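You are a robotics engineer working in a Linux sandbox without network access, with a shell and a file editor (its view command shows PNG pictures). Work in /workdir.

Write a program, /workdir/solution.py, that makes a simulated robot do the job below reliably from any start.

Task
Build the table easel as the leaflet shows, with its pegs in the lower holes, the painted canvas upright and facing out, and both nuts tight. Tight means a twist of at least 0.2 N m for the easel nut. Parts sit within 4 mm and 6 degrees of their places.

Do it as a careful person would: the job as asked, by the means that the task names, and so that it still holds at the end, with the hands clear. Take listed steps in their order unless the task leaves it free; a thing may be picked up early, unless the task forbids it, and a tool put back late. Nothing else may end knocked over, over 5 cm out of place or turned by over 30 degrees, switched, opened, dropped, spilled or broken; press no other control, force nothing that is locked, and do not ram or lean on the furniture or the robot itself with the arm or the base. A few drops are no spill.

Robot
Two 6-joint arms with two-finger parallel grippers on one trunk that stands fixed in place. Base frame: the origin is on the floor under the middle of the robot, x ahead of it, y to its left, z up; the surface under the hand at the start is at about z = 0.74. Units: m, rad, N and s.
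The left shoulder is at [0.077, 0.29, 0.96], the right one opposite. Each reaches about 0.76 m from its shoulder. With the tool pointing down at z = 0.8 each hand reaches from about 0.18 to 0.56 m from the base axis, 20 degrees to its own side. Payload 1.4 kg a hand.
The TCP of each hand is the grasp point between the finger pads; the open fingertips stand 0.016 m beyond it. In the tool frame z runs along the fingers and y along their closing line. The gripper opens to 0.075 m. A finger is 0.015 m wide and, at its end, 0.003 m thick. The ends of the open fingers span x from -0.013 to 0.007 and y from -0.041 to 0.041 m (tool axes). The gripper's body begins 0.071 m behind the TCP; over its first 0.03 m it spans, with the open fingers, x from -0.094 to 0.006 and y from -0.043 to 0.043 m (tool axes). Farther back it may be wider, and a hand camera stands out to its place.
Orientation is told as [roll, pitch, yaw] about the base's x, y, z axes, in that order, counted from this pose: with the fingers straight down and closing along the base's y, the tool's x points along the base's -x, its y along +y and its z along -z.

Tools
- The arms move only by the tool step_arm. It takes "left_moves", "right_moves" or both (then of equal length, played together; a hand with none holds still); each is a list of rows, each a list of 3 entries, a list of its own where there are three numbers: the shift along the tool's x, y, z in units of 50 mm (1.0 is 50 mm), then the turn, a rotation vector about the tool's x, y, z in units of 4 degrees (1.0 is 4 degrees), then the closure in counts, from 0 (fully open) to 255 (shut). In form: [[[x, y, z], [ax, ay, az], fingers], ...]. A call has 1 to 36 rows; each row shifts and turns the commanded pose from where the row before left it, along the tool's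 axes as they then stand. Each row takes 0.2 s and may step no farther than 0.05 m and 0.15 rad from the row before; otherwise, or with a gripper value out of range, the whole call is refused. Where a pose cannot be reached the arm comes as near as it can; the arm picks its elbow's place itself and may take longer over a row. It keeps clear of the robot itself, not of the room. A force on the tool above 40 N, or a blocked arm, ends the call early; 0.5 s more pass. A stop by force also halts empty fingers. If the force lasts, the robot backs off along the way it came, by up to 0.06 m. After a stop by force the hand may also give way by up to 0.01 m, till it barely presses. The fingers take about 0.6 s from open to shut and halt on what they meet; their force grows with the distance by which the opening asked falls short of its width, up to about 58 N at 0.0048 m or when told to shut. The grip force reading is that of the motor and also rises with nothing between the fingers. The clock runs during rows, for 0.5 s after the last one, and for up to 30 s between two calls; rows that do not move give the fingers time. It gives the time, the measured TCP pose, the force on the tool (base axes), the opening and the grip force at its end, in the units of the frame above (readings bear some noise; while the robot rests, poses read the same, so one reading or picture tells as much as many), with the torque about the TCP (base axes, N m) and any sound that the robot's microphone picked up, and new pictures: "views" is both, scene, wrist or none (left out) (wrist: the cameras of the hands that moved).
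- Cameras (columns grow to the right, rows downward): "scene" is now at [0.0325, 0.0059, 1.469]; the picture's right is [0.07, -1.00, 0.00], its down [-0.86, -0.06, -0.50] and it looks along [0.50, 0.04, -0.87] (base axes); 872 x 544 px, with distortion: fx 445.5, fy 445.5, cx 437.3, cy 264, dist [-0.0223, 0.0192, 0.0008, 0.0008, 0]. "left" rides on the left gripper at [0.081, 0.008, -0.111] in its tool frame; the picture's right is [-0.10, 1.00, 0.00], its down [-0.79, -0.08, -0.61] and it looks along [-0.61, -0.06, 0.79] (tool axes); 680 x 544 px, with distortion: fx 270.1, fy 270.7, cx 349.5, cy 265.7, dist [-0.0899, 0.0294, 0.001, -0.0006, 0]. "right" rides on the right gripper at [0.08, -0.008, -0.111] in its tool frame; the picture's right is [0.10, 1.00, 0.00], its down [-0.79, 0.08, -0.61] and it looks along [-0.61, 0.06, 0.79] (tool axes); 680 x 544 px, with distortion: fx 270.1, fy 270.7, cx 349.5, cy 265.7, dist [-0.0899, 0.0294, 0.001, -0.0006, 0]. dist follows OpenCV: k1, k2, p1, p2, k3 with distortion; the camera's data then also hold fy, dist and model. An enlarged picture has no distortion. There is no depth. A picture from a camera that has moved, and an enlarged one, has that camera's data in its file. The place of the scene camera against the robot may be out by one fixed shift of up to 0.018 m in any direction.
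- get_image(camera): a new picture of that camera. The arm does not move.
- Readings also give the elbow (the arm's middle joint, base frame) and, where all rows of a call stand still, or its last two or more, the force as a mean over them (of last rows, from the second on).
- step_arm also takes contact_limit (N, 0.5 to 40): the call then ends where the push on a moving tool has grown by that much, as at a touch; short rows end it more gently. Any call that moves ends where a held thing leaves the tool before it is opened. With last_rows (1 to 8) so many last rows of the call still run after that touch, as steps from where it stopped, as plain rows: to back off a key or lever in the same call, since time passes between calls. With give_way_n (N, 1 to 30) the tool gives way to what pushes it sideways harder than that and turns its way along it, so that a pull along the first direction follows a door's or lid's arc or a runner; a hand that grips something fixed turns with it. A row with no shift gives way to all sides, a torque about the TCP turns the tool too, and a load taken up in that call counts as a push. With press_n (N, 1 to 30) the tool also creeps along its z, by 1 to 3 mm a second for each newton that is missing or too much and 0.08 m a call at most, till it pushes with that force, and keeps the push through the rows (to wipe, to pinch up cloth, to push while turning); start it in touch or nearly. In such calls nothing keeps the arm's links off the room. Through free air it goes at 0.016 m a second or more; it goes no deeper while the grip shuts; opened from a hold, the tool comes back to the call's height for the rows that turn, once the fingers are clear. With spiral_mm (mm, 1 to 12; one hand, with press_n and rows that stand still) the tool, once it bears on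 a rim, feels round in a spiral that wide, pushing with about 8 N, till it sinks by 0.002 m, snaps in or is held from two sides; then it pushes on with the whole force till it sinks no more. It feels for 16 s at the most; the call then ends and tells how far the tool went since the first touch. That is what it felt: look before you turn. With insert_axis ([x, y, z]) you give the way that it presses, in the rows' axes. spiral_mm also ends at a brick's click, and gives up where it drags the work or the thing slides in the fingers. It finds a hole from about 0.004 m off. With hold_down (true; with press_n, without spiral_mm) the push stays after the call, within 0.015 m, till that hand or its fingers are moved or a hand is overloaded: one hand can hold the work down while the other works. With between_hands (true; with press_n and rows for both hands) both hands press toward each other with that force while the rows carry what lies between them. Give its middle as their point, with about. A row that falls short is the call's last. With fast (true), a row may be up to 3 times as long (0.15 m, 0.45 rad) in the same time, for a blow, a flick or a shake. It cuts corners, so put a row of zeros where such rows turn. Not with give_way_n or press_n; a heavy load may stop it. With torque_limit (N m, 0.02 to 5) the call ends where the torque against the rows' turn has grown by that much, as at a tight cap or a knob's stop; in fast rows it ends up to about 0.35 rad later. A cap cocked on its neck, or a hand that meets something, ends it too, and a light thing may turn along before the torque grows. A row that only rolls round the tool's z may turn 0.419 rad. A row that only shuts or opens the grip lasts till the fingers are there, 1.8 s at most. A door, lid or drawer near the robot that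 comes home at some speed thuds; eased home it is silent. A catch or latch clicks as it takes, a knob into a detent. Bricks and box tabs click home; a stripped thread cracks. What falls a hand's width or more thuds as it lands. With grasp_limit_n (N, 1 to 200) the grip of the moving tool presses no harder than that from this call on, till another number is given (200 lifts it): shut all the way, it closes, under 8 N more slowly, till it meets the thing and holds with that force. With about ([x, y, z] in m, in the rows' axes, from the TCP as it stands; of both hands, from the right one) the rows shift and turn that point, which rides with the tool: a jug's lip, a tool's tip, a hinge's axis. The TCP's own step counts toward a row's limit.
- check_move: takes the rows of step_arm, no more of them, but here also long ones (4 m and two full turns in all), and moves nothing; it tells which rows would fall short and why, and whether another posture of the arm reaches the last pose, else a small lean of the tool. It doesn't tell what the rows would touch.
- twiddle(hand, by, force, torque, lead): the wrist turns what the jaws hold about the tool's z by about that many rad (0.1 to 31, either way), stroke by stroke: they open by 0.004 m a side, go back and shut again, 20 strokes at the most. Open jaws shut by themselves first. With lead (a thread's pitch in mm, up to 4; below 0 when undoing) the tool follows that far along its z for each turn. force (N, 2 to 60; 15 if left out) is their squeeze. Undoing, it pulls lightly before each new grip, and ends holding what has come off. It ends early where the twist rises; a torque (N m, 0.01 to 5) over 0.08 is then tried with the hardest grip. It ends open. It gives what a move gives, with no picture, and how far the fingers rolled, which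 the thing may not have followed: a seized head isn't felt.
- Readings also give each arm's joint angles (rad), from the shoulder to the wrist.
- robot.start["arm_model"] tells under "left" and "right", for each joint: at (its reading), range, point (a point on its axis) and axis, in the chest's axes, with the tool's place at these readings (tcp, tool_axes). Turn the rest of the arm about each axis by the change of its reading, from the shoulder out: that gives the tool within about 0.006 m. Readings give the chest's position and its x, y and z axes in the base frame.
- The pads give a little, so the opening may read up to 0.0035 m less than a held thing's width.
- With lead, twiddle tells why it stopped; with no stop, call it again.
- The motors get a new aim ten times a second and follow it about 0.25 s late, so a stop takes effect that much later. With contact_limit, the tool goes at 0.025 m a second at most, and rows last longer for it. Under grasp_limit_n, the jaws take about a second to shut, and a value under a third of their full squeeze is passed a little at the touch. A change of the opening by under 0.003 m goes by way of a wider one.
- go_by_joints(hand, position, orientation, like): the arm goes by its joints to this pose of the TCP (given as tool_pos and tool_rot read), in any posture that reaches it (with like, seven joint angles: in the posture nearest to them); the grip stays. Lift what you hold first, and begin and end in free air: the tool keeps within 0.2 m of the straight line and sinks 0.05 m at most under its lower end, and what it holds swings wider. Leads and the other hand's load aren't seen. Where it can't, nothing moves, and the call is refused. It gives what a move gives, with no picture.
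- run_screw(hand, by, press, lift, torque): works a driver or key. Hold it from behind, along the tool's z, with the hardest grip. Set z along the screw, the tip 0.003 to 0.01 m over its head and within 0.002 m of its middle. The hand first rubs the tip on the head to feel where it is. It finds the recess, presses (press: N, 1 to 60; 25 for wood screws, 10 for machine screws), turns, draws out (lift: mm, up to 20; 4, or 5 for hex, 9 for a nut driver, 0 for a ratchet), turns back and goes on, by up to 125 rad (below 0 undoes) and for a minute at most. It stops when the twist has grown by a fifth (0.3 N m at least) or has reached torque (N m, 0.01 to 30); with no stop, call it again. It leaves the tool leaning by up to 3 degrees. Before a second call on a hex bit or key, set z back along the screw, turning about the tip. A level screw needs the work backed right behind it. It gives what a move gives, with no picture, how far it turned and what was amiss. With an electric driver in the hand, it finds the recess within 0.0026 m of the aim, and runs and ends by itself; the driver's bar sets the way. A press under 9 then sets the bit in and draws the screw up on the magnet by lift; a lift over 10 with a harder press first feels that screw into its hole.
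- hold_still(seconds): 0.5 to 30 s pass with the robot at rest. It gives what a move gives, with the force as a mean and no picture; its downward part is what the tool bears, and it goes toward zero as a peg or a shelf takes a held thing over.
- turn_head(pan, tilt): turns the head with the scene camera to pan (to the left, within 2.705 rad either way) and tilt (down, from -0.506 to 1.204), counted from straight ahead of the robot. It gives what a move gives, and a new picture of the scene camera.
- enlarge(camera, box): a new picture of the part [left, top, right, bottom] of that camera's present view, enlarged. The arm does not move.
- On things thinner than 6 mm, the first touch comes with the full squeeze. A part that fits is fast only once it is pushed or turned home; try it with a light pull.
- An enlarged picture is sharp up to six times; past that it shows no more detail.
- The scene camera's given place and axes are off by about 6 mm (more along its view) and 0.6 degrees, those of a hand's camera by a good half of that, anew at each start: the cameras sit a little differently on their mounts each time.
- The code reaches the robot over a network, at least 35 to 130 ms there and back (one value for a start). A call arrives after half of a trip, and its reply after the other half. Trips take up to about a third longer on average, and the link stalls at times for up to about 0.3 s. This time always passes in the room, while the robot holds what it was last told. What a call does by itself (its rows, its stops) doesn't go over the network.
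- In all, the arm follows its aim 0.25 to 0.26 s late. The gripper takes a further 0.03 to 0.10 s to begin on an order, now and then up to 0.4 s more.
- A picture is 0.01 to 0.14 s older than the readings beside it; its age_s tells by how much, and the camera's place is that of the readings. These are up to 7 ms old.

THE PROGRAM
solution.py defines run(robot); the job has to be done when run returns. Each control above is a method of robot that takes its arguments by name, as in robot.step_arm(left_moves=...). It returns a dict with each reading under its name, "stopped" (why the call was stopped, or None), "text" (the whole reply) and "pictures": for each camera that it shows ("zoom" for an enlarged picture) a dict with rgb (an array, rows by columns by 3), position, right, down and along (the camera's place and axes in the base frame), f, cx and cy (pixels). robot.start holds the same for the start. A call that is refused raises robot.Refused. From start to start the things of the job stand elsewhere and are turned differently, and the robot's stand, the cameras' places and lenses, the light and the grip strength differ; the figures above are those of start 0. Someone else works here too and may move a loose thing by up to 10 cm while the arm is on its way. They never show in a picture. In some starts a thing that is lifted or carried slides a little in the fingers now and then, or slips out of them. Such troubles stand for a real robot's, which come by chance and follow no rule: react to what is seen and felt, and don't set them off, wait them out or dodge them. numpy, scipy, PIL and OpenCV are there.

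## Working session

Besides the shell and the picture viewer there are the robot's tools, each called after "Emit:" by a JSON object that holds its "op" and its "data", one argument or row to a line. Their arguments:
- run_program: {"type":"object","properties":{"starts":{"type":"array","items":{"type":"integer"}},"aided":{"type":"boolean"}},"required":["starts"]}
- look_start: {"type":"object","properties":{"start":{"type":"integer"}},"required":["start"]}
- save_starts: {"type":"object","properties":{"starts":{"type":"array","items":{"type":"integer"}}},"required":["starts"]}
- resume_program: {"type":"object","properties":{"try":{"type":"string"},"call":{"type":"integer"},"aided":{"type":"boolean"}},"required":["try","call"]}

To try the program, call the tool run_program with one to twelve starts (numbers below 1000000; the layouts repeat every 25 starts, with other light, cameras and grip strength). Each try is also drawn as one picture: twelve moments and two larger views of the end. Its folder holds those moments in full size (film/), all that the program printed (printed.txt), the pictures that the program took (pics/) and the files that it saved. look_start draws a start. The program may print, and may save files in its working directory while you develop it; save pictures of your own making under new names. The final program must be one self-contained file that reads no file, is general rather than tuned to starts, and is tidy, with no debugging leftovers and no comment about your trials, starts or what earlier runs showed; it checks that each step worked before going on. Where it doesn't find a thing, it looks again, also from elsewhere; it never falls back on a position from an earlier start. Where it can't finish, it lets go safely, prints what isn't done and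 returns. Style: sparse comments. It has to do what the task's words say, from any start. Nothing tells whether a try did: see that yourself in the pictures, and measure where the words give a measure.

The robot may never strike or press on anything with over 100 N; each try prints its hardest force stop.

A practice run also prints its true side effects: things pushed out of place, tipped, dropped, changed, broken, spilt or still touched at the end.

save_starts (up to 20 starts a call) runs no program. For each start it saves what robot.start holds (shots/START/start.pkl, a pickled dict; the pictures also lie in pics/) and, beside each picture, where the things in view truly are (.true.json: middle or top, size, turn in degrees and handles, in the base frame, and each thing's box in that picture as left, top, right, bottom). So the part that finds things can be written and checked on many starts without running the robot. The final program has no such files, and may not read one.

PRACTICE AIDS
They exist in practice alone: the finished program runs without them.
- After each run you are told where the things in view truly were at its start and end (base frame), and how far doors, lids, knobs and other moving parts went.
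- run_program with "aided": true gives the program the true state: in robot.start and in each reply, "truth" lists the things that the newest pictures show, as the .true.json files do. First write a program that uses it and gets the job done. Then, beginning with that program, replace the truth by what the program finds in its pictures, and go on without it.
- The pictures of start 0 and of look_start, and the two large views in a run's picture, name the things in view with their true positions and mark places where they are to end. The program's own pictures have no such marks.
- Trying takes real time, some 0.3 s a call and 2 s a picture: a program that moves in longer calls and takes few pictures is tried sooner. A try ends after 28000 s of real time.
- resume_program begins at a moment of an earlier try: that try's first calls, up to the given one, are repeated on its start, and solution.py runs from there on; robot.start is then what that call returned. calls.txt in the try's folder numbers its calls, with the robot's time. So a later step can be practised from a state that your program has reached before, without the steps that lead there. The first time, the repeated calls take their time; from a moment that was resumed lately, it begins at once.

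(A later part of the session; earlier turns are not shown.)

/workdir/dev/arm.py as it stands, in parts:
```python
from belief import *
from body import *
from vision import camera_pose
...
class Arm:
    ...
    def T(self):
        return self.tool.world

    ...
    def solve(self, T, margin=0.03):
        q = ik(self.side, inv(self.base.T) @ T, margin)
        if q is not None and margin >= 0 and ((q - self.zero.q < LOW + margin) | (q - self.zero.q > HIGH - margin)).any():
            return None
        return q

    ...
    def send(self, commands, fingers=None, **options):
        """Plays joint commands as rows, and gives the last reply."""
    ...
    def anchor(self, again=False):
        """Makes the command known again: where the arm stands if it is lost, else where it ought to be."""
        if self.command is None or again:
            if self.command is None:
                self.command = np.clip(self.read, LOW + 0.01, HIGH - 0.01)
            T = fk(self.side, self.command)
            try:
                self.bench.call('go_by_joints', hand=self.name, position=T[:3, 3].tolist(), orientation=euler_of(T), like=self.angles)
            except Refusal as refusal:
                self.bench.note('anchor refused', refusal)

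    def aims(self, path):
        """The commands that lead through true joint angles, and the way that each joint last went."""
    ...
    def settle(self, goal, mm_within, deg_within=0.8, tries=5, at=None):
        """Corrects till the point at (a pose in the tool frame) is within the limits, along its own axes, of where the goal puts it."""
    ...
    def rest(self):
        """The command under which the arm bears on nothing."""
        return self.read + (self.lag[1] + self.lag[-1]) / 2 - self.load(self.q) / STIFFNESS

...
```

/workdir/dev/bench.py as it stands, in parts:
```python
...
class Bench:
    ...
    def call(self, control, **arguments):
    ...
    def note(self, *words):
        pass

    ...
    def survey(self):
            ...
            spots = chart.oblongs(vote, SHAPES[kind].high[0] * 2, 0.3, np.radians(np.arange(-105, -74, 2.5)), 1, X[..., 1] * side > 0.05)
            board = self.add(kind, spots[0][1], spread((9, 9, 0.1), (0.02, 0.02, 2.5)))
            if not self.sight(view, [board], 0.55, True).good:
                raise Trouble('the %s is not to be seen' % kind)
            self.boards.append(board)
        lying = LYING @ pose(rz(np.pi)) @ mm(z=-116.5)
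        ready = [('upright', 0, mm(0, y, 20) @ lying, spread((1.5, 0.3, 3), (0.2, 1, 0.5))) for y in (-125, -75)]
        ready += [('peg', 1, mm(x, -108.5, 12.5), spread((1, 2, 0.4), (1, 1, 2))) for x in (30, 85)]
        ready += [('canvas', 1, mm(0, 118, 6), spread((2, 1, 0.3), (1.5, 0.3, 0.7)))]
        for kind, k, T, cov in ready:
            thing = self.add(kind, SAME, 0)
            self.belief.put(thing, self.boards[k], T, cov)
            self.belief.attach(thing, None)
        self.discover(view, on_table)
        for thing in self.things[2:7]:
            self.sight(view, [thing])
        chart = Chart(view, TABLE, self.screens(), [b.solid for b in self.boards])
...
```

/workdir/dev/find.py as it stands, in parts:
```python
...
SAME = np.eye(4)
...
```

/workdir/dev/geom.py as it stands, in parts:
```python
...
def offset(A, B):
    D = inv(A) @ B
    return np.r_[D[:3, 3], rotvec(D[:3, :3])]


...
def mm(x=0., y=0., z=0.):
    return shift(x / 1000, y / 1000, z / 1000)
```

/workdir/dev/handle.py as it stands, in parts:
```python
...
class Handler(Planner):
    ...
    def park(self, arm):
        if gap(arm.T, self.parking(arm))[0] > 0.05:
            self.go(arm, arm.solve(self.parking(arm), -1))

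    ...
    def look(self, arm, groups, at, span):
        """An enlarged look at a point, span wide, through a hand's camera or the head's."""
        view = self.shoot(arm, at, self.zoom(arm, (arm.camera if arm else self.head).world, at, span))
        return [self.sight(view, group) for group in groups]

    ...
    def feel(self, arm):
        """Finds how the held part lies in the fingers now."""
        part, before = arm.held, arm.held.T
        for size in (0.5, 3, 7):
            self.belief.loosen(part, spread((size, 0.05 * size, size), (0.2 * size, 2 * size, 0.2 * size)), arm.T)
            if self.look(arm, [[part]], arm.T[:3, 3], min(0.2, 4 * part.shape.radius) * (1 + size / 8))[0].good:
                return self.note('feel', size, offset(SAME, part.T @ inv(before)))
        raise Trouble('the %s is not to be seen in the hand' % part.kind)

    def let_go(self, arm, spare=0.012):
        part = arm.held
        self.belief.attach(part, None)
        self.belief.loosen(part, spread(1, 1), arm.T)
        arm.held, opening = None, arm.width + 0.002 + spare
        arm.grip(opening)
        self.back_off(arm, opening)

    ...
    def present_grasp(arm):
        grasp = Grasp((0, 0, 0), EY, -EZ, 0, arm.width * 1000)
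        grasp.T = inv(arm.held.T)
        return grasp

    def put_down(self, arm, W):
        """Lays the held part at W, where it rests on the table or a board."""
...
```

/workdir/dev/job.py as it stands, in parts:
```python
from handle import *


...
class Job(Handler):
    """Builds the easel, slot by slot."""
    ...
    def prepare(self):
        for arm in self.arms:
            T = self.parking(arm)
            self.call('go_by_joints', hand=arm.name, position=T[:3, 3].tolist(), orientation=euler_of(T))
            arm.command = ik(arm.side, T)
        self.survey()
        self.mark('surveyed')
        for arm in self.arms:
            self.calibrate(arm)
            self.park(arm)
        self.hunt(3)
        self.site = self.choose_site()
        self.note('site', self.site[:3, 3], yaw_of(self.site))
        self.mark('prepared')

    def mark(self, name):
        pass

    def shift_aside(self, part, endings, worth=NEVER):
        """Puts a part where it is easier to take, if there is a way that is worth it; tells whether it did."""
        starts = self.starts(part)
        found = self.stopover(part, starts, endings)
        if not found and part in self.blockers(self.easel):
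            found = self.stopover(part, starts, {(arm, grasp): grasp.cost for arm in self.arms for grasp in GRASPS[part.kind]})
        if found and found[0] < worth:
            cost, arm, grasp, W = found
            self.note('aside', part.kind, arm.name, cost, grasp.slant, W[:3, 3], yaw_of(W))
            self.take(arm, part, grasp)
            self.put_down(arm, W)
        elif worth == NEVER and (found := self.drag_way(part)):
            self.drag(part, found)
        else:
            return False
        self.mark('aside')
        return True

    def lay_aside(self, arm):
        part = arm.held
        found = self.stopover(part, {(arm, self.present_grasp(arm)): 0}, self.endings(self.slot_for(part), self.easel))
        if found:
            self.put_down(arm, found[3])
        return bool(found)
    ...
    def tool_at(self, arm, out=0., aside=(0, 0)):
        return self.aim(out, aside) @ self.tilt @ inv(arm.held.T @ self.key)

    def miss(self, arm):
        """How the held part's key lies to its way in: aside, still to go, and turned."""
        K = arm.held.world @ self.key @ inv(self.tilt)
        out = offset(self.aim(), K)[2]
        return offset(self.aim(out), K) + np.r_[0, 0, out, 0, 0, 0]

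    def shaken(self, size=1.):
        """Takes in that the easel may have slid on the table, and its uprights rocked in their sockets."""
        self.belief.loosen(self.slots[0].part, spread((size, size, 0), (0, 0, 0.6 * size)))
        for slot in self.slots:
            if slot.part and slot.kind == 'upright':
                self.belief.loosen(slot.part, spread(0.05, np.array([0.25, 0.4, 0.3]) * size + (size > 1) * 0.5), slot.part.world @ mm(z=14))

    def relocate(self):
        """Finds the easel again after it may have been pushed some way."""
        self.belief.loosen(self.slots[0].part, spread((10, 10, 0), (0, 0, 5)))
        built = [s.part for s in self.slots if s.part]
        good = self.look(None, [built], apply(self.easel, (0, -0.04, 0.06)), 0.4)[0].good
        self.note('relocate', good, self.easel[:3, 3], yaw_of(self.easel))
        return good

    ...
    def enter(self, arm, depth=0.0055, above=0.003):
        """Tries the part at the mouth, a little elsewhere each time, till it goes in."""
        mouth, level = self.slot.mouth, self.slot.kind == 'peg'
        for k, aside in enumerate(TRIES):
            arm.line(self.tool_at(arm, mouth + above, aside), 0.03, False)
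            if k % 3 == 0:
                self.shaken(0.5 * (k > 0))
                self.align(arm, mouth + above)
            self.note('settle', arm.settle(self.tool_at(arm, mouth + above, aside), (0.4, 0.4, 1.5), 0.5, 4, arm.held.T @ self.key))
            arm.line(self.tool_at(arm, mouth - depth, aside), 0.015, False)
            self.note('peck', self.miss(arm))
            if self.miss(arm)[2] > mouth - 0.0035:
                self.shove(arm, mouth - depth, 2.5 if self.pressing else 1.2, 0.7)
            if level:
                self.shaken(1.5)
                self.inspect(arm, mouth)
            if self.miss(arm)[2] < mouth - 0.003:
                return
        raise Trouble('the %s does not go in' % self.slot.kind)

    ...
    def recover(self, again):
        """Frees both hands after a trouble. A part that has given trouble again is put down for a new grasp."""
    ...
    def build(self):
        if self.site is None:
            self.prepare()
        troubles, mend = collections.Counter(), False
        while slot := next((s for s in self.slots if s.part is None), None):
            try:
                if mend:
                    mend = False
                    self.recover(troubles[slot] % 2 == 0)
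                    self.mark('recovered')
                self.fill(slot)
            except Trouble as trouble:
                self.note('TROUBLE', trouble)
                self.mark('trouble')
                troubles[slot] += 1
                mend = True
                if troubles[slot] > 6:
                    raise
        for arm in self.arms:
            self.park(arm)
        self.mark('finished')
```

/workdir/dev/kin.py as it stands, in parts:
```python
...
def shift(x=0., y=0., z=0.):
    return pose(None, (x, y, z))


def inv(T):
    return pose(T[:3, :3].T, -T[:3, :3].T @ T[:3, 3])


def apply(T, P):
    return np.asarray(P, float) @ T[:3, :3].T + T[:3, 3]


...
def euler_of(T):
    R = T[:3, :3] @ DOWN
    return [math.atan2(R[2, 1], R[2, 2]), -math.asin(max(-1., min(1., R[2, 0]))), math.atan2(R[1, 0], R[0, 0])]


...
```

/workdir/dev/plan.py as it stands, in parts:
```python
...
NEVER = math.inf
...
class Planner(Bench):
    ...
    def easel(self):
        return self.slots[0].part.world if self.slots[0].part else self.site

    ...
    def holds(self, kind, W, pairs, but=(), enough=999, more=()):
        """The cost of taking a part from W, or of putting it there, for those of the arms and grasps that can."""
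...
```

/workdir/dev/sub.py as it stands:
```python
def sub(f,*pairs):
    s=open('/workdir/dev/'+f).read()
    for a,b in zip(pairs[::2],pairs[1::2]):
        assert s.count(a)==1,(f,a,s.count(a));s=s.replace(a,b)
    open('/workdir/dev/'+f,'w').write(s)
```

```bash
cd /workdir/dev; export OMP_NUM_THREADS=1 OPENBLAS_NUM_THREADS=1
cat > /tmp/e1.py <<'EOF'
import sys;sys.path.insert(0,'/workdir/dev')
from sub import sub
sub('job.py',
"""            self.note('settle', arm.settle(self.tool_at(arm, mouth + above, aside), (0.4, 0.4, 1.5), 0.5, 4, arm.held.T @ self.key))
""","""            arm.settle(self.tool_at(arm, mouth + above, aside), (0.4, 0.4, 1.5), 0.5, 4, arm.held.T @ self.key)
            self.note('settle', self.miss(arm))
""",
"""                self.note('TROUBLE', trouble)
""","""                print('%s; trying again' % trouble)
                self.note('TROUBLE', trouble)
""",
"""        for arm in self.arms:
            self.park(arm)
        self.mark('finished')""",
'''        for arm in self.arms:
            self.park(arm)
        self.mark('finished')

    def astray(self):
        """The parts that a last look does not show in their places."""
        self.shaken()
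        self.relocate()
        built = [s.part for s in self.slots]
        fits = self.look(None, [[part] for part in built], apply(self.easel, (0, 0, 0.12)), 0.42)
        return [part.kind for part, fit in zip(built, fits) if fit.count > 40 and fit.quality < 0.4]

    def set_down(self, arm):
        """Puts the held part wherever it can rest."""
        part = arm.held
        places = [(0, self.boards[1].world @ CANVAS_STAND)] if part.kind == 'canvas' else self.places(part, True)
        for _, W in sorted(places, key=lambda p: -p[0]):
            if self.holds(part.kind, W, [(arm, self.present_grasp(arm))], [part]):
                return self.put_down(arm, W)

    def lower(self, arm):
        """Takes the held part straight down till it touches, and lets go of it."""
        arm.anchor()
        path = [arm.solve(shift(z=-z) @ arm.T, -1) for z in np.arange(0.004, 0.3, 0.004)]
        arm.send(arm.aims(list(itertools.takewhile(lambda q: q is not None, path)) or [arm.q])[0], contact_limit=6)
        self.let_go(arm)

    def give_up(self):
        """Leaves nothing in the hands, and takes them away."""
        self.deadline = NEVER
        steps = [lambda arm: self.recover(False) if arm is self.arms[0] else None,
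                 lambda arm: arm.held and self.set_down(arm), lambda arm: arm.held and self.lower(arm), self.park]
        for step, arm in itertools.product(steps, self.arms):
            with contextlib.suppress(Exception):
                step(arm)


def run(robot):
    job = Job(robot)
    try:
        job.build()
        astray = job.astray()
    except Exception as trouble:
        job.give_up()
        print('Stopped, as %s. Not done: %s.' % (trouble, ', '.join(s.kind for s in job.slots if s.part is None) or 'the last look'))
    else:
        print('Not seen in place: %s.' % ', '.join(astray) if astray else 'The easel is built.')''',
"from handle import *\n","import contextlib\nfrom handle import *\n")
sub('handle.py',"""                return self.note('feel', size, offset(SAME, part.T @ inv(before)))
""","""                self.note('feel', size, offset(SAME, part.T @ inv(before)))
                return
""")
sub('arm.py',"""            try:
                self.bench.call('go_by_joints', hand=self.name, position=T[:3, 3].tolist(), orientation=euler_of(T), like=self.angles)
            except Refusal as refusal:
                self.bench.note('anchor refused', refusal)
""","""            with contextlib.suppress(Refusal):
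                self.bench.call('go_by_joints', hand=self.name, position=T[:3, 3].tolist(), orientation=euler_of(T), like=self.angles)
""","from belief import *\n","import contextlib\nfrom belief import *\n")
sub('bench.py',"mm(0, 118, 6), spread","CANVAS_STAND, spread","TRUNK = ","CANVAS_STAND = mm(0, 118, 6)\nTRUNK = ")
EOF
python /tmp/e1.py; grep -h "anchor refused" /workdir/runs/036*/log.txt | wc -l; cat kin.py geom.py parts.py body.py; cat /tmp/o1
```

```text
0
import math
import numpy as np
import cv2

DOWN = np.diag([-1., 1., -1.])
EX, EY, EZ = np.eye(3)


def rot(v):
    return cv2.Rodrigues(np.asarray(v, float).reshape(3))[0]


def rotvec(R):
    w = np.array([R[2, 1] - R[1, 2], R[0, 2] - R[2, 0], R[1, 0] - R[0, 1]]) / 2
    s, c = math.sqrt(w @ w), (R[0, 0] + R[1, 1] + R[2, 2] - 1) / 2
    if c < -0.99:
        return cv2.Rodrigues(np.ascontiguousarray(R))[0].ravel()
    return w * (math.atan2(s, c) / s if s > 1e-9 else 1.)


def rx(a):
    c, s = math.cos(a), math.sin(a)
    return np.array([[1, 0, 0], [0, c, -s], [0, s, c]])


def ry(a):
    c, s = math.cos(a), math.sin(a)
    return np.array([[c, 0, s], [0, 1, 0], [-s, 0, c]])


def rz(a):
    c, s = math.cos(a), math.sin(a)
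    return np.array([[c, -s, 0], [s, c, 0], [0, 0, 1]])


def pose(R=None, p=(0, 0, 0)):
    T = np.eye(4)
    if R is not None:
        T[:3, :3] = R
    T[:3, 3] = p
    return T


def shift(x=0., y=0., z=0.):
    return pose(None, (x, y, z))


def inv(T):
    return pose(T[:3, :3].T, -T[:3, :3].T @ T[:3, 3])


def apply(T, P):
    return np.asarray(P, float) @ T[:3, :3].T + T[:3, 3]


def unit(v):
    v = np.asarray(v, float)
    return v / np.linalg.norm(v)


def wrap(a):
    return (a + np.pi) % (2 * np.pi) - np.pi


def yaw_of(T):
    return math.atan2(T[1, 0], T[0, 0])


def gap(A, B):
    return np.linalg.norm(A[:3, 3] - B[:3, 3]), np.linalg.norm(rotvec(A[:3, :3].T @ B[:3, :3]))


def blend(A, B, t):
    return pose(A[:3, :3] @ rot(t * rotvec(A[:3, :3].T @ B[:3, :3])), A[:3, 3] + t * (B[:3, 3] - A[:3, 3]))


SIDE = {'left': 1, 'right': -1}
UPPER, FORE, FORE_UP, WRIST, HAND, CRANK = 0.264, 0.245, 0.06, 0.074, 0.1663, 0.044
LOW = np.array([-2.55, -1.535, -1.535, -3.106, -1.535, -2.059])
HIGH = np.array([2.55, 2.059, 1.483, -0.035, 1.535, 2.059])


def chain(side, q):
    """Tool pose, a point on each joint's axis, and the axes."""
    R1 = rz(q[0])
    p1 = np.array([0.06, 0.3 * side, 0.92])
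    p2 = p1 + R1 @ (0.02, 0, 0.04)
    R2 = R1 @ ry(q[1])
    p3 = p2 + R2[:, 2] * UPPER
    R3 = R2 @ ry(q[2])
    p4 = p3 + R3 @ (FORE, 0, FORE_UP)
    R4 = R3 @ ry(q[3])
    p5 = p4 - R4[:, 2] * WRIST
    R6 = R4 @ rx(q[4]) @ rz(q[5])
    T = pose(R6 @ DOWN, p5 - R6 @ (CRANK, 0, HAND))
    return T, np.array([p1, p2, p3, p4, p5, p5]), np.array([EZ, R1[:, 1], R1[:, 1], R1[:, 1], R4[:, 0], R6[:, 2]])


def fk(side, q):
    return chain(side, q)[0]


def jacobian(side, q):
    T, P, A = chain(side, q)
    return np.vstack([np.cross(A, T[:3, 3] - P).T, A.T])


def ik(side, T, margin=0.):
    """Elbow-up joint angles for a tool pose, or None."""
    R = T[:3, :3] @ DOWN
    w = T[:3, 3] + R @ (CRANK, 0, HAND) - (0.06, 0.3 * side, 0.96)
    q1 = math.atan2(w[1], w[0])
    M = rz(-q1) @ R
    q5 = -math.asin(max(-1., min(1., M[1, 2])))
    pitch = math.atan2(M[0, 2], M[2, 2])
    q6 = math.atan2(M[1, 0], M[1, 1])
    r = math.hypot(w[0], w[1]) - 0.02 + WRIST * math.sin(pitch)
    z = w[2] + WRIST * math.cos(pitch)
    fore = math.hypot(FORE, FORE_UP)
    c = (r * r + z * z - UPPER ** 2 - fore ** 2) / (2 * UPPER * fore)
    if abs(c) > 1 or (margin > 0 and c > math.cos(min(0.45, 6 * margin))):
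        return None
    bend = math.acos(c)
    q2 = math.atan2(r, z) - math.atan2(fore * math.sin(bend), UPPER + fore * c)
    q3 = bend - math.atan2(FORE, FORE_UP)
    q = np.array([q1, q2, q3, pitch - q2 - q3, q5, q6])
    if margin >= 0 and ((q < LOW + margin).any() or (q > HIGH - margin).any()):
        return None
    return q


def strain(side, T, least=0.05):
    """How near the ends of its joints an arm is at each of many tool poses; infinite where it has no room left."""
    R = T[:, :3, :3] @ DOWN
    x, y, z = (T[:, :3, 3] + R @ (CRANK, 0, HAND) - (0.06, 0.3 * side, 0.96)).T
    q1 = np.arctan2(y, x)
    across = np.cos(q1) * R[:, 1].T - np.sin(q1) * R[:, 0].T
    pitch = np.arctan2(np.cos(q1) * R[:, 0, 2] + np.sin(q1) * R[:, 1, 2], R[:, 2, 2])
    r, z, fore = np.hypot(x, y) - 0.02 + WRIST * np.sin(pitch), z + WRIST * np.cos(pitch), math.hypot(FORE, FORE_UP)
    bend = np.arccos(np.clip((r * r + z * z - UPPER ** 2 - fore ** 2) / (2 * UPPER * fore), -1, 1))
    q2, q3 = np.arctan2(r, z) - np.arctan2(fore * np.sin(bend), UPPER + fore * np.cos(bend)), bend - math.atan2(FORE, FORE_UP)
    q = np.c_[q1, q2, q3, pitch - q2 - q3, -np.arcsin(np.clip(across[2], -1, 1)), np.arctan2(across[0], across[1])]
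    margin = np.minimum(np.minimum(q - LOW, HIGH - q).min(1), (bend - 0.15) * 0.4)
    return np.where(margin > least, 0.06 / np.maximum(margin, least), np.inf)


def read_pose(reply, name):
    a = reply[name + '_tool_rot']
    return pose(rz(a[2]) @ ry(a[1]) @ rx(a[0]) @ DOWN, reply[name + '_tool_pos'])


def read_joints(reply, name):
    j, s = reply[name + '_joint angles'], SIDE[name]
    return np.array([-s * j[0], j[1], j[3] - np.pi / 2, j[4] - np.pi / 2, s * (j[5] - np.pi / 2), s * j[6]])


def euler_of(T):
    R = T[:3, :3] @ DOWN
    return [math.atan2(R[2, 1], R[2, 2]), -math.asin(max(-1., min(1., R[2, 0]))), math.atan2(R[1, 0], R[0, 0])]


def row_between(A, B, fingers):
    D = inv(A) @ B
    return [(D[:3, 3] / 0.05).tolist(), (rotvec(D[:3, :3]) / math.radians(4)).tolist(), int(fingers)]
from kin import *
from scipy.spatial import ConvexHull


def hull_planes(points):
    eq = ConvexHull(points).equations
    return eq[np.unique(np.round(eq * [1, 1, 1, 100], 4), axis=0, return_index=True)[1]]


def corners(b):
    return np.array([[x, y, z] for x in b[:2] for y in b[2:4] for z in b[4:]], float)


def across(axis):
    u = unit(np.cross(axis, EX if abs(axis[0]) < 0.9 else EY))
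    return u, np.cross(axis, u)


def prism(a, b, r, n=12):
    u, v = across(unit(b - a))
    t = np.arange(n) * 2 * np.pi / n
    rim = r * (np.outer(np.cos(t), u) + np.outer(np.sin(t), v))
    return np.vstack([a + rim, b + rim])


def merged_cells(full):
    full = full.copy()
    for start in np.argwhere(full):
        if not full[tuple(start)]:
            continue
        end = start + 1
        for a in range(3):
            while end[a] < full.shape[a]:
                more = end + np.eye(3, dtype=int)[a]
                if not full[tuple(map(slice, start, more))].all():
                    break
                end = more
        full[tuple(map(slice, start, end))] = False
        yield start, end


class Shape:
    """A solid given in mm: boxes less cut boxes, rods, round holes' rims and further hulls."""

    def __init__(self, add=(), cut=(), rods=(), rims=(), hulls=(), lines=(), parts=(), halo=0.):
        self.halo = halo / 1000
        self.hulls = [np.array(h, float) / 1000 for h in hulls]
        self.rods = [(np.array(a, float) / 1000, np.array(b, float) / 1000, r / 1000) for a, b, r, *_ in rods]
        self.lines = edges = [np.array(e, float) for e in lines]
        for T, part in parts:
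            self.hulls += [apply(T, h) for h in part.hulls]
            edges += [apply(T, e / 1000) * 1000 for e in part.lines]
        if len(add):
            boxes = np.array(list(add) + list(cut), float).reshape(-1, 3, 2)
            grid = [np.unique(boxes[:, a]) for a in range(3)]
            mid = np.stack(np.meshgrid(*[(g[1:] + g[:-1]) / 2 for g in grid], indexing='ij'), -1)[..., None, :]
            inside = ((mid > boxes[..., 0]) & (mid < boxes[..., 1])).all(-1)
            full = inside[..., :len(add)].any(-1) & ~inside[..., len(add):].any(-1)
            for lo, hi in merged_cells(full):
                self.hulls.append(corners([grid[a][i[a]] for a in range(3) for i in (lo, hi)]) / 1000)
            for a in range(3):
                b, c = [k for k in range(3) if k != a]
                F = np.pad(np.moveaxis(full, a, 0), ((0, 0), (1, 1), (1, 1))).astype(int)
                crease = (F[:, 1:, 1:] + F[:, :-1, :-1] - F[:, 1:, :-1] - F[:, :-1, 1:]) != 0
                for i, j, k in np.argwhere(crease):
                    if i and crease[i - 1, j, k]:
                        continue
                    n = i
                    while n < len(crease) and crease[n, j, k]:
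                        n += 1
                    e = np.zeros((2, 3))
                    e[:, a], e[:, b], e[:, c] = grid[a][[i, n]], grid[b][j], grid[c][k]
                    edges.append(e)
        rims = list(rims) + [(rod[end], np.subtract(rod[1], rod[0]), rod[2]) for rod in rods for end in rod[3:]]
        P, D, self.label = [np.zeros((0, 3))], [np.zeros((0, 3))], []
        for a, b in edges:
            n = int(np.linalg.norm(b - a) + 0.37)
            t = (np.arange(n) + 1.2) / (n + 1.4)
            P.append(a + np.outer(t, b - a))
            D.append(np.tile(unit(b - a), (n, 1)))
        for centre, axis, r in rims:
            u, v = across(unit(axis))
            t = np.arange(0, 2 * np.pi, 2 * np.pi / (36 if r < 8 else 72))
            P.append(centre + r * (np.outer(np.cos(t), u) + np.outer(np.sin(t), v)))
            D.append(np.outer(-np.sin(t), u) + np.outer(np.cos(t), v))
        self.label = np.repeat(np.arange(len(P)), [len(p) for p in P])
        self.P, self.D = np.vstack(P) / 1000, np.vstack(D)
        self.hulls += [prism(a, b, r) for a, b, r in self.rods]
        planes = [hull_planes(h) for h in self.hulls]
        most = max(map(len, planes))
        self.planes = np.array([np.vstack([p, np.repeat(p[:1], most - len(p), 0)]) for p in planes])
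        self.points = np.vstack(self.hulls)
        self.low, self.high = self.points.min(0), self.points.max(0)
        self.centre = (self.low + self.high) / 2
        self.radius = np.linalg.norm(self.points - self.centre, axis=1).max()

    def edges(self, eye):
        """Points, directions and edge numbers of the creases and of the outlines seen from eye."""
        P, D, L = [self.P], [self.D], [self.label]
        for k, (a, b, r) in enumerate(self.rods):
            axis = unit(b - a)
            out = eye - a - axis * ((eye - a) @ axis)
            far = np.linalg.norm(out)
            c = min(1., r / max(far, 1e-9))
            t = np.linspace(0.07, 0.93, 16)
            for s in (-1, 1):
                n = (c * out + s * math.sqrt(1 - c * c) * np.cross(axis, out)) / max(far, 1e-9)
                P.append(a + r * n + np.outer(t, b - a))
                D.append(np.tile(axis, (len(t), 1)))
                L.append(np.full(len(t), 1000 + 4 * k + s))
        return np.vstack(P), np.vstack(D), np.concatenate(L)

    def hides(self, P, eye, grow=0.):
        """Which of the points lie behind this solid as seen from eye."""
        ray = eye - P
        far = np.linalg.norm(ray, axis=1)
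        ray = ray / far[:, None]
        off = self.centre - P
        t = np.clip((off * ray).sum(1), 0, far)
        near = np.flatnonzero(np.linalg.norm(off - ray * t[:, None], axis=1) < self.radius + 2 * grow)
        hidden = np.zeros(len(P), bool)
        if len(near):
            N = self.planes[..., :3].reshape(-1, 3).T
            shape = (len(near),) + self.planes.shape[:2]
            height = (P[near] @ N).reshape(shape) + self.planes[..., 3] - grow
            rate = (ray[near] @ N).reshape(shape)
            t = -height / np.where(np.abs(rate) < 1e-9, 1e-9, rate)
            enter = np.maximum(np.where(rate < 0, t, -1).max(2), 0)
            leave = np.minimum(np.where(rate >= 0, t, 9).min(2), far[near, None])
            hidden[near] = (leave - enter > 4e-4).any(1)
        return hidden

    def distance(self, P):
        """A lower bound on each point's distance from the solid, below 0 inside."""
        height = (P @ self.planes[..., :3].reshape(-1, 3).T).reshape((len(P),) + self.planes.shape[:2])
        return (height + self.planes[..., 3]).max(2).min(1)


def spread(mm, deg):
    """Covariance of a pose from its standard deviations along and about its own axes."""
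    return np.diag(np.r_[np.broadcast_to(mm, 3) / 1000, np.radians(np.broadcast_to(deg, 3))] ** 2)


def nudge(d):
    return pose(rot(d[3:]), d[:3])


def offset(A, B):
    D = inv(A) @ B
    return np.r_[D[:3, 3], rotvec(D[:3, :3])]


def adjoint(T):
    R, p = T[:3, :3], T[:3, 3]
    return np.block([[R, np.cross(p, R.T).T], [np.zeros((3, 3)), R]])


def mm(x=0., y=0., z=0.):
    return shift(x / 1000, y / 1000, z / 1000)
from geom import *

TABLE = 0.74
LEAN = rx(-math.radians(10))
SOCKET = pose(LEAN, (0, 0, 0.018))

SHAPES = {
    'rail': Shape([(-100, 100, -15, 15, 0, 18)], [(-76.5, -43.5, -15, 15, 9, 18), (43.5, 76.5, -15, 15, 9, 18)]),
    'foot': Shape([(-16, 16, -64, 111, 0, 18)], [(-16, 16, 45.3, 76.3, 0, 9)],
                  parts=[(SOCKET, Shape([(-15, 15, -12.7, 12.7, -6, 32.3)], [(-9.5, 9.5, -6.5, 6.5, -6, 32.3)]))],
                  lines=[((-15, y, 18), (15, y, 18)) for y in (-12.9, 12.9)]),
    'upright': Shape([(-9, 9, -6, 6, 0, 212.3)], rods=[((0, 0, 212.3), (0, 0, 233), 2.8, 1)],
                     rims=[((0, y, z), EY, 3.2) for z in (62, 87) for y in (-6, 6)]),
    'peg': Shape(rods=[((0, -22.2, 0), (0, 0, 0), 6.5, 0, 1), ((0, 0, 0), (0, 12, 0), 3)]),
    'ledge': Shape([(-100, 100, -31.9, 13.9, 0, 13.8), (-100, 100, -31.9, -26, 13.8, 20.8)],
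                   [(-70, -50, -6.9, 6.9, 0, 13.8), (50, 70, -6.9, 6.9, 0, 13.8)]),
    'canvas': Shape([(-90, 90, -7, 7, 0, 129)]),
    'head': Shape([(-85, 85, -29.9, 13.9, 0, 13.8), (-85, 85, -29.9, -24.1, -7, 0)], rims=[((x, 0, 13.8), EZ, 3.75) for x in (-60, 60)]),
    'nut': Shape(rods=[((0, 0, 4), (0, 0, 14), 12.75, 0, 1), ((0, 0, 0), (0, 0, 4), 8, 0)], rims=[((0, 0, 14), EZ, 3.3)]),
    'canvas board': Shape([(-120, 120, -150, 150, 0, 6)] + [(x - 11, x + 11, y - 4.5, y + 4.5, 6, 36) for x in (-51, 51) for y in (105.5, 130.5)]),
    'upright board': Shape([(-130, 130, -150, 150, 0, 6)] + [(x - 5, x + 5, -137, 76, 6, 14) for x in (-55, 55)]
                           + [(x - 4.5, x + 4.5, 102, 142, 6, 15) for x in (-35, 35)]),
}
from parts import *
from scipy.spatial.distance import cdist


def finger_balls():
    balls = []
    for z in (14.4, 10, 5, 0, -6, -13, -21, -30, -41, -54):
        r = 1.6 + (14.4 - z) * 0.13
        near = np.interp(z, (-50, 16), (12, 4)) - r
        far = np.interp(z, (-54, -36, 16), (-96, -62, -10)) + r * 1.3
        balls += [(x, r, z, r) for x in np.linspace(near, far, 2 + int((near - far) / max(6, 1.6 * r)))]
    return np.array(balls) / 1000


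FINGER = finger_balls()
PALM = np.array([(x, y, -77, 12) for x in np.linspace(-85, -2, 6) for y in np.linspace(-38, 38, 6)]
                + [(-82, 0, -98, 19), (-44, 0, -108, 33), (-44, 0, -136, 33), (-44, 0, -166, 36)]
                + [(x, 0, -119, 8) for x in range(-5, 70, 11)] + [(82, y, -113, 17) for y in (-7, 7)]) / 1000


def hand_balls(opening):
    one = FINGER + (0, opening / 2, 0, 0)
    return np.vstack([one, one * (1, -1, 1, 1), PALM])


def link_balls(side, q):
    _, P, A = chain(side, q)
    motor = P[4] + 0.062 * A[4]
    links = [(P[0] - 0.04 * EZ, P[1], 2, 0.055), (P[1], P[2], 6, 0.046), (P[2], P[3], 7, 0.046), (P[3], motor, 3, 0.04)]
    return np.vstack([np.c_[np.linspace(a, b, n), np.full(n, r)] for a, b, n, r in links])


def moved(T, balls):
    return np.c_[apply(T, balls[:, :3]), balls[:, 3]]


def clearance(balls, solids, limit=0.05, floor=TABLE):
    """The least distance from the balls to the floor and to the solids, given as (pose, shape)."""
    least = min(limit, (balls[:, 2] - balls[:, 3]).min() - floor)
    for T, shape in solids:
        P = (balls[:, :3] - T[:3, 3]) @ T[:3, :3]
        box = np.linalg.norm(np.maximum(np.maximum(shape.low - P, P - shape.high), 0), axis=1) - balls[:, 3]
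        near = box < max(least, 1e-9)
        if near.any():
            least = min(least, np.maximum(shape.distance(P[near]) - balls[near, 3], np.where(box[near] > 0, box[near], -1)).min())
    return least


def surface_balls(shape):
    """Small balls that cover a solid's edges and faces."""
    step = max(0.004, shape.radius / 11)
    grid = np.stack(np.meshgrid(*[np.linspace(a, b, 2 + int((b - a) / step / 1.5)) for a, b in zip(shape.low, shape.high)]), -1)
    grid = grid.reshape(-1, 3)
    P = np.vstack([shape.points, shape.P, grid[np.abs(shape.distance(grid)) < 1e-4]])
    P = P[np.unique(np.round(P / step), axis=0, return_index=True)[1]]
    return np.c_[P, np.full(len(P), 0.0005)]


SKIN = {kind: surface_balls(shape) for kind, shape in SHAPES.items()}


def ball_gap(a, b, limit):
    for _ in range(2):
        low, high = (b[:, :3] - b[:, 3:]).min(0) - limit, (b[:, :3] + b[:, 3:]).max(0) + limit
        a, b = b, a[((a[:, :3] + a[:, 3:] > low) & (a[:, :3] - a[:, 3:] < high)).all(1)]
        if not len(b):
            return limit
    return min(limit, (cdist(a[:, :3], b[:, :3]) - a[:, 3:] - b[:, 3]).min())


class Balls:
    """An arm as something that hides what lies behind it."""
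    halo = 0.003

    def __init__(self, balls):
        self.balls = balls

    def hides(self, P, eye, grow=0.):
        C, r = self.balls[:, :3] - eye, self.balls[:, 3] + grow
        apart = (C * C).sum(1)
        use = apart > (r + 0.012) ** 2
        far = np.linalg.norm(P - eye, axis=1)[:, None]
        along = (P - eye) @ C[use].T / far
        t = np.clip(along, 0, far)
        return (apart[use] - 2 * t * along + t * t < r[use] ** 2).any(1)
3 OK 38s 0.43 0.11 25 as foot L 4.362|as foot L 2.692|drag nut L 4|as nut L 4.597|as rail L 3.689 slant|as ledge L 3.714|span 2.3|as nut R 3.334|span 3.3
0 OK 33s 0.43 0.11 25 as foot L 2.931|drag ledge L 9|as ledge L 4.885|span 2.5|as nut R 3.854|span 3.3
```

```bash
cd /workdir/dev; export OMP_NUM_THREADS=1 OPENBLAS_NUM_THREADS=1
cat > build.py <<'EOF'
import re,ast,sys
FILES='kin geom parts body belief vision find arm bench plan handle job'.split()
TITLES=dict(kin='Poses and the arms\' kinematics',geom='Solids',parts='The parts, in mm',body='The arms as balls',belief='What is known of where things are',
 vision='Fitting edges to pictures',find='Finding loose parts',arm='Moving an arm',bench='The workplace',plan='Planning',handle='Handling parts',job='The job')
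out=[];imports=set()
for f in FILES:
    s=open(f'/workdir/dev/{f}.py').read();L=[]
    s=re.sub(r'    def (note|mark|trace)\(self[^\n]*\n        pass\n\n','',s)
    for l in s.split('\n'):
        if re.match(r'(from \w+ import \*)',l):continue
        if re.match(r'(import|from) ',l):imports.add(l);continue
        if re.match(r'\s+self\.(note|mark|trace)\(',l):continue
        if l.endswith('#dev'):continue
        L.append(l)
    s='\n'.join(L).strip('\n')
    out.append('# '+TITLES[f]+'\n'+('\n\n' if re.match('def |class ',s) else '\n')+s+'\n')
std=sorted(i for i in imports if i.split()[1] in('math','copy','heapq','itertools','collections','contextlib','functools'))
rest=sorted(imports-set(std),key=lambda i:(i.startswith('from'),i))
head='''"""Builds the table easel.

The parts' edges are fitted to the pictures, and one Kalman filter keeps track of the parts, the cameras and the arms' errors.
Each part is fetched in a grasp that can put it in, lined up by sight, felt into place and looked at once it is let go."""
'''
src=head+'\n'.join(std)+'\n\n'+'\n'.join(rest)+'\n\n\n'+'\n\n'.join(out)
tree=ast.parse(src)
open(sys.argv[1] if len(sys.argv)>1 else '/workdir/built.py','w').write(src)
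# unused names
words=re.findall(r'\w+',src)
import collections;C=collections.Counter(words)
tops=collections.Counter()
for n in tree.body:
    if isinstance(n,(ast.FunctionDef,ast.ClassDef)):tops[n.name]+=1
    if isinstance(n,ast.Assign):
        for t in ast.walk(n.targets[0]):
            if isinstance(t,ast.Name):tops[t.id]+=1
print('twice',[k for k,v in tops.items() if v>1],'unused',[k for k in tops if C[k]<2])
for n in ast.walk(tree):
    if isinstance(n,ast.FunctionDef):
        if C[n.name]<2:print('unused def',n.name)
        st={t.id for t in ast.walk(n) if isinstance(t,ast.Name) and isinstance(t.ctx,ast.Store)}|{a.arg for a in n.args.args};ld={t.id for t in ast.walk(n) if isinstance(t,ast.Name) and isinstance(t.ctx,ast.Load)}
        if st-ld-{'_','self'}:print('unused in',n.name,st-ld-{'_','self'})
    if isinstance(n,ast.Attribute) and isinstance(n.ctx,ast.Store) and len(re.findall(r'\.%s\b'%n.attr,src))<2:print('attr',n.attr)
print(len(src.split('\n')),'lines',max(map(len,src.split('\n'))),'wide')
EOF
python build.py; cat vision.py
```

```text
twice [] unused ['wrap']
unused def wrap
unused def __len__
unused in __init__ {'rows'}
unused in feel {'before'}
unused in shift_aside {'cost'}
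unused def lay_rail
unused in lay_foot {'slot'}
unused def lay_peg
unused in lay_canvas {'slot'}
unused def lay_nut
attr rgb
attr prior
attr force
2740 lines 155 wide
from geom import *


def camera_pose(picture):
    u, _, v = np.linalg.svd(np.array([picture['right'], picture['down'], picture['along']]).T)
    return pose(u @ v, picture['position'])


OPPONENT = np.array([[1 / 3, 1 / 3, 1 / 3], [2.2, -2.2, 0], [0.6, 0.6, -1.2]], np.float32)


class View:
    """A picture without distortion, taken from a frame."""

    def __init__(self, picture, frame):
        rgb = np.ascontiguousarray(picture['rgb'])
        self.frame, self.f = frame, float(picture['f'])
        self.c = np.array([picture['cx'], picture['cy']], float)
        self.size = np.array(rgb.shape[1::-1])
        if picture.get('dist') is not None:
            K = np.array([[self.f, 0, self.c[0]], [0, picture.get('fy', self.f), self.c[1]], [0, 0, 1]])
            new = K.copy()
            new[1, 1] = self.f
            maps = cv2.initUndistortRectifyMap(K, np.array(picture['dist'], float), None, new, tuple(self.size), cv2.CV_32FC1)
            rgb = cv2.remap(rgb, *maps, cv2.INTER_CUBIC, borderMode=cv2.BORDER_REPLICATE)
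        self.rgb = rgb
        self.light = rgb.astype(np.float32) + 14

    @property
    def T(self):
        return self.frame.world

    @property
    def eye(self):
        return self.T[:3, 3]

    def project(self, X):
        x = apply(inv(self.T), X)
        return x[..., :2] / np.maximum(x[..., 2:], 1e-4) * self.f + self.c, x[..., 2]

    def ray(self, u):
        u = (np.asarray(u, float) - self.c) / self.f
        return np.concatenate([u, np.ones(u.shape[:-1] + (1,))], -1) @ self.T[:3, :3].T

    def on_level(self, u, z):
        d = self.ray(u)
        return self.eye + d * ((z - self.eye[2]) / d[..., 2:])

    def inside(self, u, margin=0):
        return ((u > margin) & (u < self.size - 1 - margin)).all(-1)


class Outlook(View):
    """The view that a lens would have of a point from a frame, without the picture."""

    def __init__(self, lens, frame, at, zoom):
        x = apply(inv(frame.world), at)
        self.frame, self.f, self.size = frame, lens['f'] * zoom, lens['size']
        u = np.clip(x[:2] / max(x[2], 1e-3) * lens['f'] + self.size / 2, self.size / zoom / 2, self.size - self.size / zoom / 2)
        self.c = self.size / 2 - (u - self.size / 2) * zoom


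def stitch(tiles):
    """One picture from enlarged parts of the same view."""
    f = np.mean([t['f'] for t in tiles])
    boxes = np.array([[(np.array(k) - (t['cx'], t['cy'])) * f / t['f'] for k in ((0, 0), t['rgb'].shape[1::-1])] for t in tiles])
    low = boxes[:, 0].min(0)
    size = tuple(int(k) - 1 for k in boxes[:, 1].max(0) - low)
    total = np.zeros(size[::-1] + (4,), np.float32)
    for t, box in zip(tiles, boxes):
        h, w = t['rgb'].shape[:2]
        fade = np.outer(*[np.clip(np.minimum(np.arange(n), np.arange(n)[::-1]) / 20, 1e-3, 1) for n in (h, w)])
        layer = (np.dstack([t['rgb'], np.ones((h, w))]) * fade[..., None]).astype(np.float32)
        total += cv2.warpAffine(layer, np.c_[np.eye(2) * f / t['f'], box[0] - low], size)
    rgb = cv2.merge([cv2.divide(total[..., k], total[..., 3] + 1e-6, dtype=cv2.CV_8U) for k in range(3)])
    return dict(tiles[0], rgb=rgb, f=f, cx=-low[0], cy=-low[1])


def rarity(normals):
    """Weights, 1 on average, that favour the edges whose direction few others share."""
    w = (((normals @ normals.T) ** 8).mean(1) + 0.04) ** -0.7
    return (w / w.mean()).astype(np.float32)


class Trace:
    """The edge points that a view shows of some solids, given as (pose, shape), in the frame W that they move with."""

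    def __init__(self, view, W, solids, others=(), spacing=7.):
        self.view = view
        screens = [(inv(T), shape, 0.) for T, shape in solids] + [(inv(T), shape, shape.halo) for T, shape in others]
        found = []
        for k, (T, shape) in enumerate(solids):
            P, D, label = shape.edges(apply(inv(T), view.eye))
            X = apply(T, P)
            u, z = view.project(X)
            step = np.minimum(np.r_[0, np.linalg.norm(np.diff(u, axis=0), axis=1)], spacing)
            step[1:][label[1:] != label[:-1]] = spacing / 2
            rounded = (label >= 1000) | np.r_[False, (np.diff(D, axis=0) != 0).any(1)]
            cell = np.floor(np.cumsum(step * np.where(rounded, 1.8, 1)) / spacing)
            keep = (z > 0.02) & view.inside(u, 4) & np.r_[True, cell[1:] != cell[:-1]]
            found.append(np.c_[X, D @ T[:3, :3].T, label + 2000 * k][keep])
        found = np.vstack(found)
        for back, shape, halo in screens:
            if len(found):
                found = found[~shape.hides(apply(back, found[:, :3]), apply(back, view.eye), halo)]
        self.P, self.D, self.label = apply(inv(W), found[:, :3]), found[:, 3:6] @ W[:3, :3], found[:, 6]
        self.place(W)

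    def __len__(self):
        return len(self.P)

    def place(self, W):
        self.W, self.X = W, apply(W, self.P)
        self.u, self.z = self.view.project(self.X)
        t = self.view.project(self.X + self.D @ W[:3, :3].T * 1e-4)[0] - self.u
        self.t = t / np.maximum(np.linalg.norm(t, axis=1, keepdims=True), 1e-9)
        self.n = self.t[:, ::-1] * (1, -1)

    def profiles(self, reach):
        """Edge strength at whole pixels from -reach to reach across each edge point."""
        k = np.arange(-reach - 3, reach + 4, dtype=np.float32)
        base = self.u[:, None] + self.n[:, None] * k[:, None]
        total = 0
        for along in (-2., 0., 2.):
            at = (base + along * self.t[:, None]).astype(np.float32)
            total = total + cv2.remap(self.view.light, at, None, cv2.INTER_LINEAR, borderMode=cv2.BORDER_REPLICATE)
        slope = (total[:, 4:-2] - total[:, 2:-4]) * 0.3 + (total[:, 5:-1] - total[:, 1:-5]) * 0.2
        slope = (slope / total.mean(1, keepdims=True)) @ OPPONENT.T
        same = (self.label[1:] == self.label[:-1]) & (np.abs((self.t[1:] * self.t[:-1]).sum(1)) > 0.97)
        same &= np.linalg.norm(np.diff(self.u, axis=0), axis=1) < 16
        mean, count = slope.copy(), np.ones(len(slope), np.float32)
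        share = same.astype(np.float32) * 0.5
        mean[1:] += slope[:-1] * share[:, None, None]
        mean[:-1] += slope[1:] * share[:, None, None]
        count[1:] += share
        count[:-1] += share
        return np.linalg.norm(mean, axis=2) / count[:, None]

    def seek(self, reach):
        """The strongest three edges near each point: their offsets and their weights."""
        S = self.profiles(reach + 1)
        a, b, c = S[:, :-2], S[:, 1:-1], S[:, 2:]
        peak = np.where((b >= a) & (b > c), b, 0)
        order = np.argsort(-peak, axis=1)[:, :3]
        where = np.arange(-reach, reach + 1) + 0.5 * (a - c) / np.minimum(a - 2 * b + c, -1e-6)
        strength = np.take_along_axis(peak, order, 1)
        self.found = np.take_along_axis(where, order, 1) + (self.n * self.u).sum(1)[:, None]
        self.weight = strength ** 2 / (strength ** 2 + 0.045 ** 2) * (0.35 + 0.65 * strength / (strength[:, :1] + 1e-6))
        self.weight[strength < 0.012] = 0
        self.normal = self.n

    def misses(self, sigma):
        """Offset to the matched edge and the match's weight, for each point."""
        r = self.found - (self.normal * self.u).sum(1)[:, None]
        w = self.weight / (1 + (r / sigma) ** 2) ** 2
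        best = np.argmax(w, 1)[:, None]
        return np.take_along_axis(r, best, 1)[:, 0], np.take_along_axis(w, best, 1)[:, 0]

    def rates(self, n):
        """Pixels that each point moves along n for a nudge of the frame."""
        g = np.c_[n * self.view.f, -(n * (self.u - self.view.c)).sum(1)] / self.z[:, None]
        g = g @ self.view.T[:3, :3].T @ self.W[:3, :3]
        return np.c_[g, np.cross(self.P, g)]


class Fit:
    """Moves a frame, expected at prior with covariance cov, till the edges of its solids lie on edges in the view."""

    def __init__(self, view, prior, cov, solids, others=(), reaches=(10, 6, 4, 3), start=None):
        info, W = np.linalg.inv(cov), prior if start is None else start
        self.prior, self.cov, self.seen = prior, cov, np.zeros((6, 6))
        self.count = self.total = self.quality = 0
        for reach in reaches:
            t = self.trace = Trace(view, W, [(W @ T, shape) for T, shape in solids], others)
            if len(t) < 6:
                break
            t.seek(reach)
            for sigma in (reach * 0.6, reach * 0.45, reach * 0.4):
                r, w = t.misses(sigma)
                J = t.rates(t.normal)
                w = w / (sigma * 0.7) ** 2 / max(1., len(t) / 60.) ** 0.5
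                self.seen = J.T @ (J * w[:, None])
                W = W @ nudge(np.linalg.solve(self.seen + info, J.T @ (w * r) - info @ offset(prior, W)))
                t.place(W)
        else:
            self.count, self.total = len(t), np.minimum(t.misses(1.8)[1] * 2.2, 1) @ rarity(t.n)
            self.quality = self.total / self.count
        self.W = W
        self.cost = offset(prior, W) @ info @ offset(prior, W)
        self.merit = self.total * (0.5 + self.quality) - 0.5 * self.cost


def edge_maps(tones, blur, turns=8):
    """Saturated edge strength for each direction of the normal, widened by blur."""
    gx = cv2.Sobel(tones, cv2.CV_32F, 1, 0, scale=0.125)
    gy = cv2.Sobel(tones, cv2.CV_32F, 0, 1, scale=0.125)
    xx, xy, yy = (gx * gx).sum(2), (gx * gy).sum(2), (gy * gy).sum(2)
    maps = []
    for a in np.arange(turns) * np.pi / turns:
        c, s = np.float32(math.cos(a)), np.float32(math.sin(a))
        along = c * c * xx + 2 * c * s * xy + s * s * yy
        e = np.maximum(along - 2.5 * (xx + yy - along), 0)
        e = e / (e + 0.05 ** 2)
        maps.append(cv2.GaussianBlur(cv2.dilate(e, np.ones((blur, blur), np.uint8)), (0, 0), blur / 3))
    return np.array(maps)


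def slide(trace, reach, turns, keep):
    """The likeliest places in the picture for a trace's points, after a shift and a turn."""
    view = trace.view
    pick = np.unique(np.linspace(0, len(trace) - 1, 260).astype(int))
    u, n = trace.u[pick], trace.n[pick]
    k = 1 if reach < 16 else 2 if reach < 45 else 3 if reach < 90 else 4
    R = int(reach / k) + 1
    low = np.maximum(u.min(0) - reach - 40, 0).astype(int)
    w, h = (np.minimum(u.max(0) + reach + 40, view.size).astype(int) - low) // k
    small = cv2.resize(view.light[low[1]:low[1] + h * k, low[0]:low[0] + w * k], (w, h), interpolation=cv2.INTER_AREA)
    maps = edge_maps(cv2.transform(np.log(small), OPPONENT), 3)
    maps = np.pad([m - 0.7 * cv2.blur(m, (21, 21)) for m in maps], ((0, 0), (R, R), (R, R)))
    middle, share, found = u.mean(0), rarity(n), []
    for turn in turns:
        bins = np.round((np.arctan2(n[:, 1], n[:, 0]) + turn) / np.pi * 8).astype(int) % 8
        at = np.round(((u - middle) @ rz(turn)[:2, :2].T + middle - low + 0.5) / k - 0.5).astype(int)
        score = np.zeros((2 * R + 1, 2 * R + 1), np.float32)
        for (x, y), j, weight in zip(at, bins, share):
            if 0 <= x < w and 0 <= y < h:
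                score += weight * maps[j, y:y + 2 * R + 1, x:x + 2 * R + 1]
        found += [(score[y, x], np.array([x - R, y - R]) * k, turn) for y, x in peaks(score, 5, keep)]
    best = []
    for _, d, turn in sorted(found, key=lambda c: -c[0]):
        if len(best) < keep and all(np.linalg.norm(d - o[0]) > 4 * k or abs(turn - o[1]) > 0.12 for o in best):
            best.append((d, turn))
    return [(trace.u - middle) @ rz(turn)[:2, :2].T + middle + d for d, turn in best]


def peaks(score, width, keep):
    at = np.argwhere(score == cv2.dilate(score, np.ones((width, width), np.uint8)))
    return at[np.argsort(-score[tuple(at.T)])[:keep]]


def carry(trace, target, prior, cov):
    """The pose that brings a trace's points near the target pixels."""
    info, W = np.linalg.inv(cov), prior
    for _ in range(4):
        trace.place(W)
        J = np.vstack([trace.rates(np.tile(n, (len(trace), 1))) for n in np.eye(2)])
        w = 4 / len(trace)
        W = W @ nudge(np.linalg.solve(w * J.T @ J + info, w * J.T @ (target - trace.u).T.ravel() - info @ offset(prior, W)))
    return W


def search(view, prior, cov, solids, others=(), keep=3):
    """Like Fit, but from as far off as cov allows: tries the likeliest shifts and turns and keeps the best."""
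    trace = Trace(view, prior, [(prior @ T, shape) for T, shape in solids], others, 8.)
    if len(trace) < 6:
        return Fit(view, prior, cov, solids, others, (3,))
    Jx, Jy = [trace.rates(np.tile(n, (len(trace), 1))) for n in np.eye(2)]
    doubt = math.sqrt(max(((J @ cov) * J).sum(1).mean() for J in (Jx, Jy)))
    if doubt < 2.2:
        return Fit(view, prior, cov, solids, others, (6, 4, 3))
    arm = trace.u - trace.u.mean(0)
    spin = (arm[:, :1] * Jy - arm[:, 1:] * Jx).sum(0) / (arm ** 2).sum()
    turn, step = min(0.45, 2.2 * math.sqrt(spin @ cov @ spin)), max(0.03, 4 / np.abs(arm).max())
    turns = np.arange(-int(turn / step + 0.5), int(turn / step + 0.5) + 1) * step
    starts = [carry(trace, target, prior, cov) for target in slide(trace, min(160, 3 * doubt), turns, keep)]
    return max((Fit(view, prior, cov, solids, others, (10, 7, 4, 3), W) for W in starts + [prior]), key=lambda f: f.merit)
```

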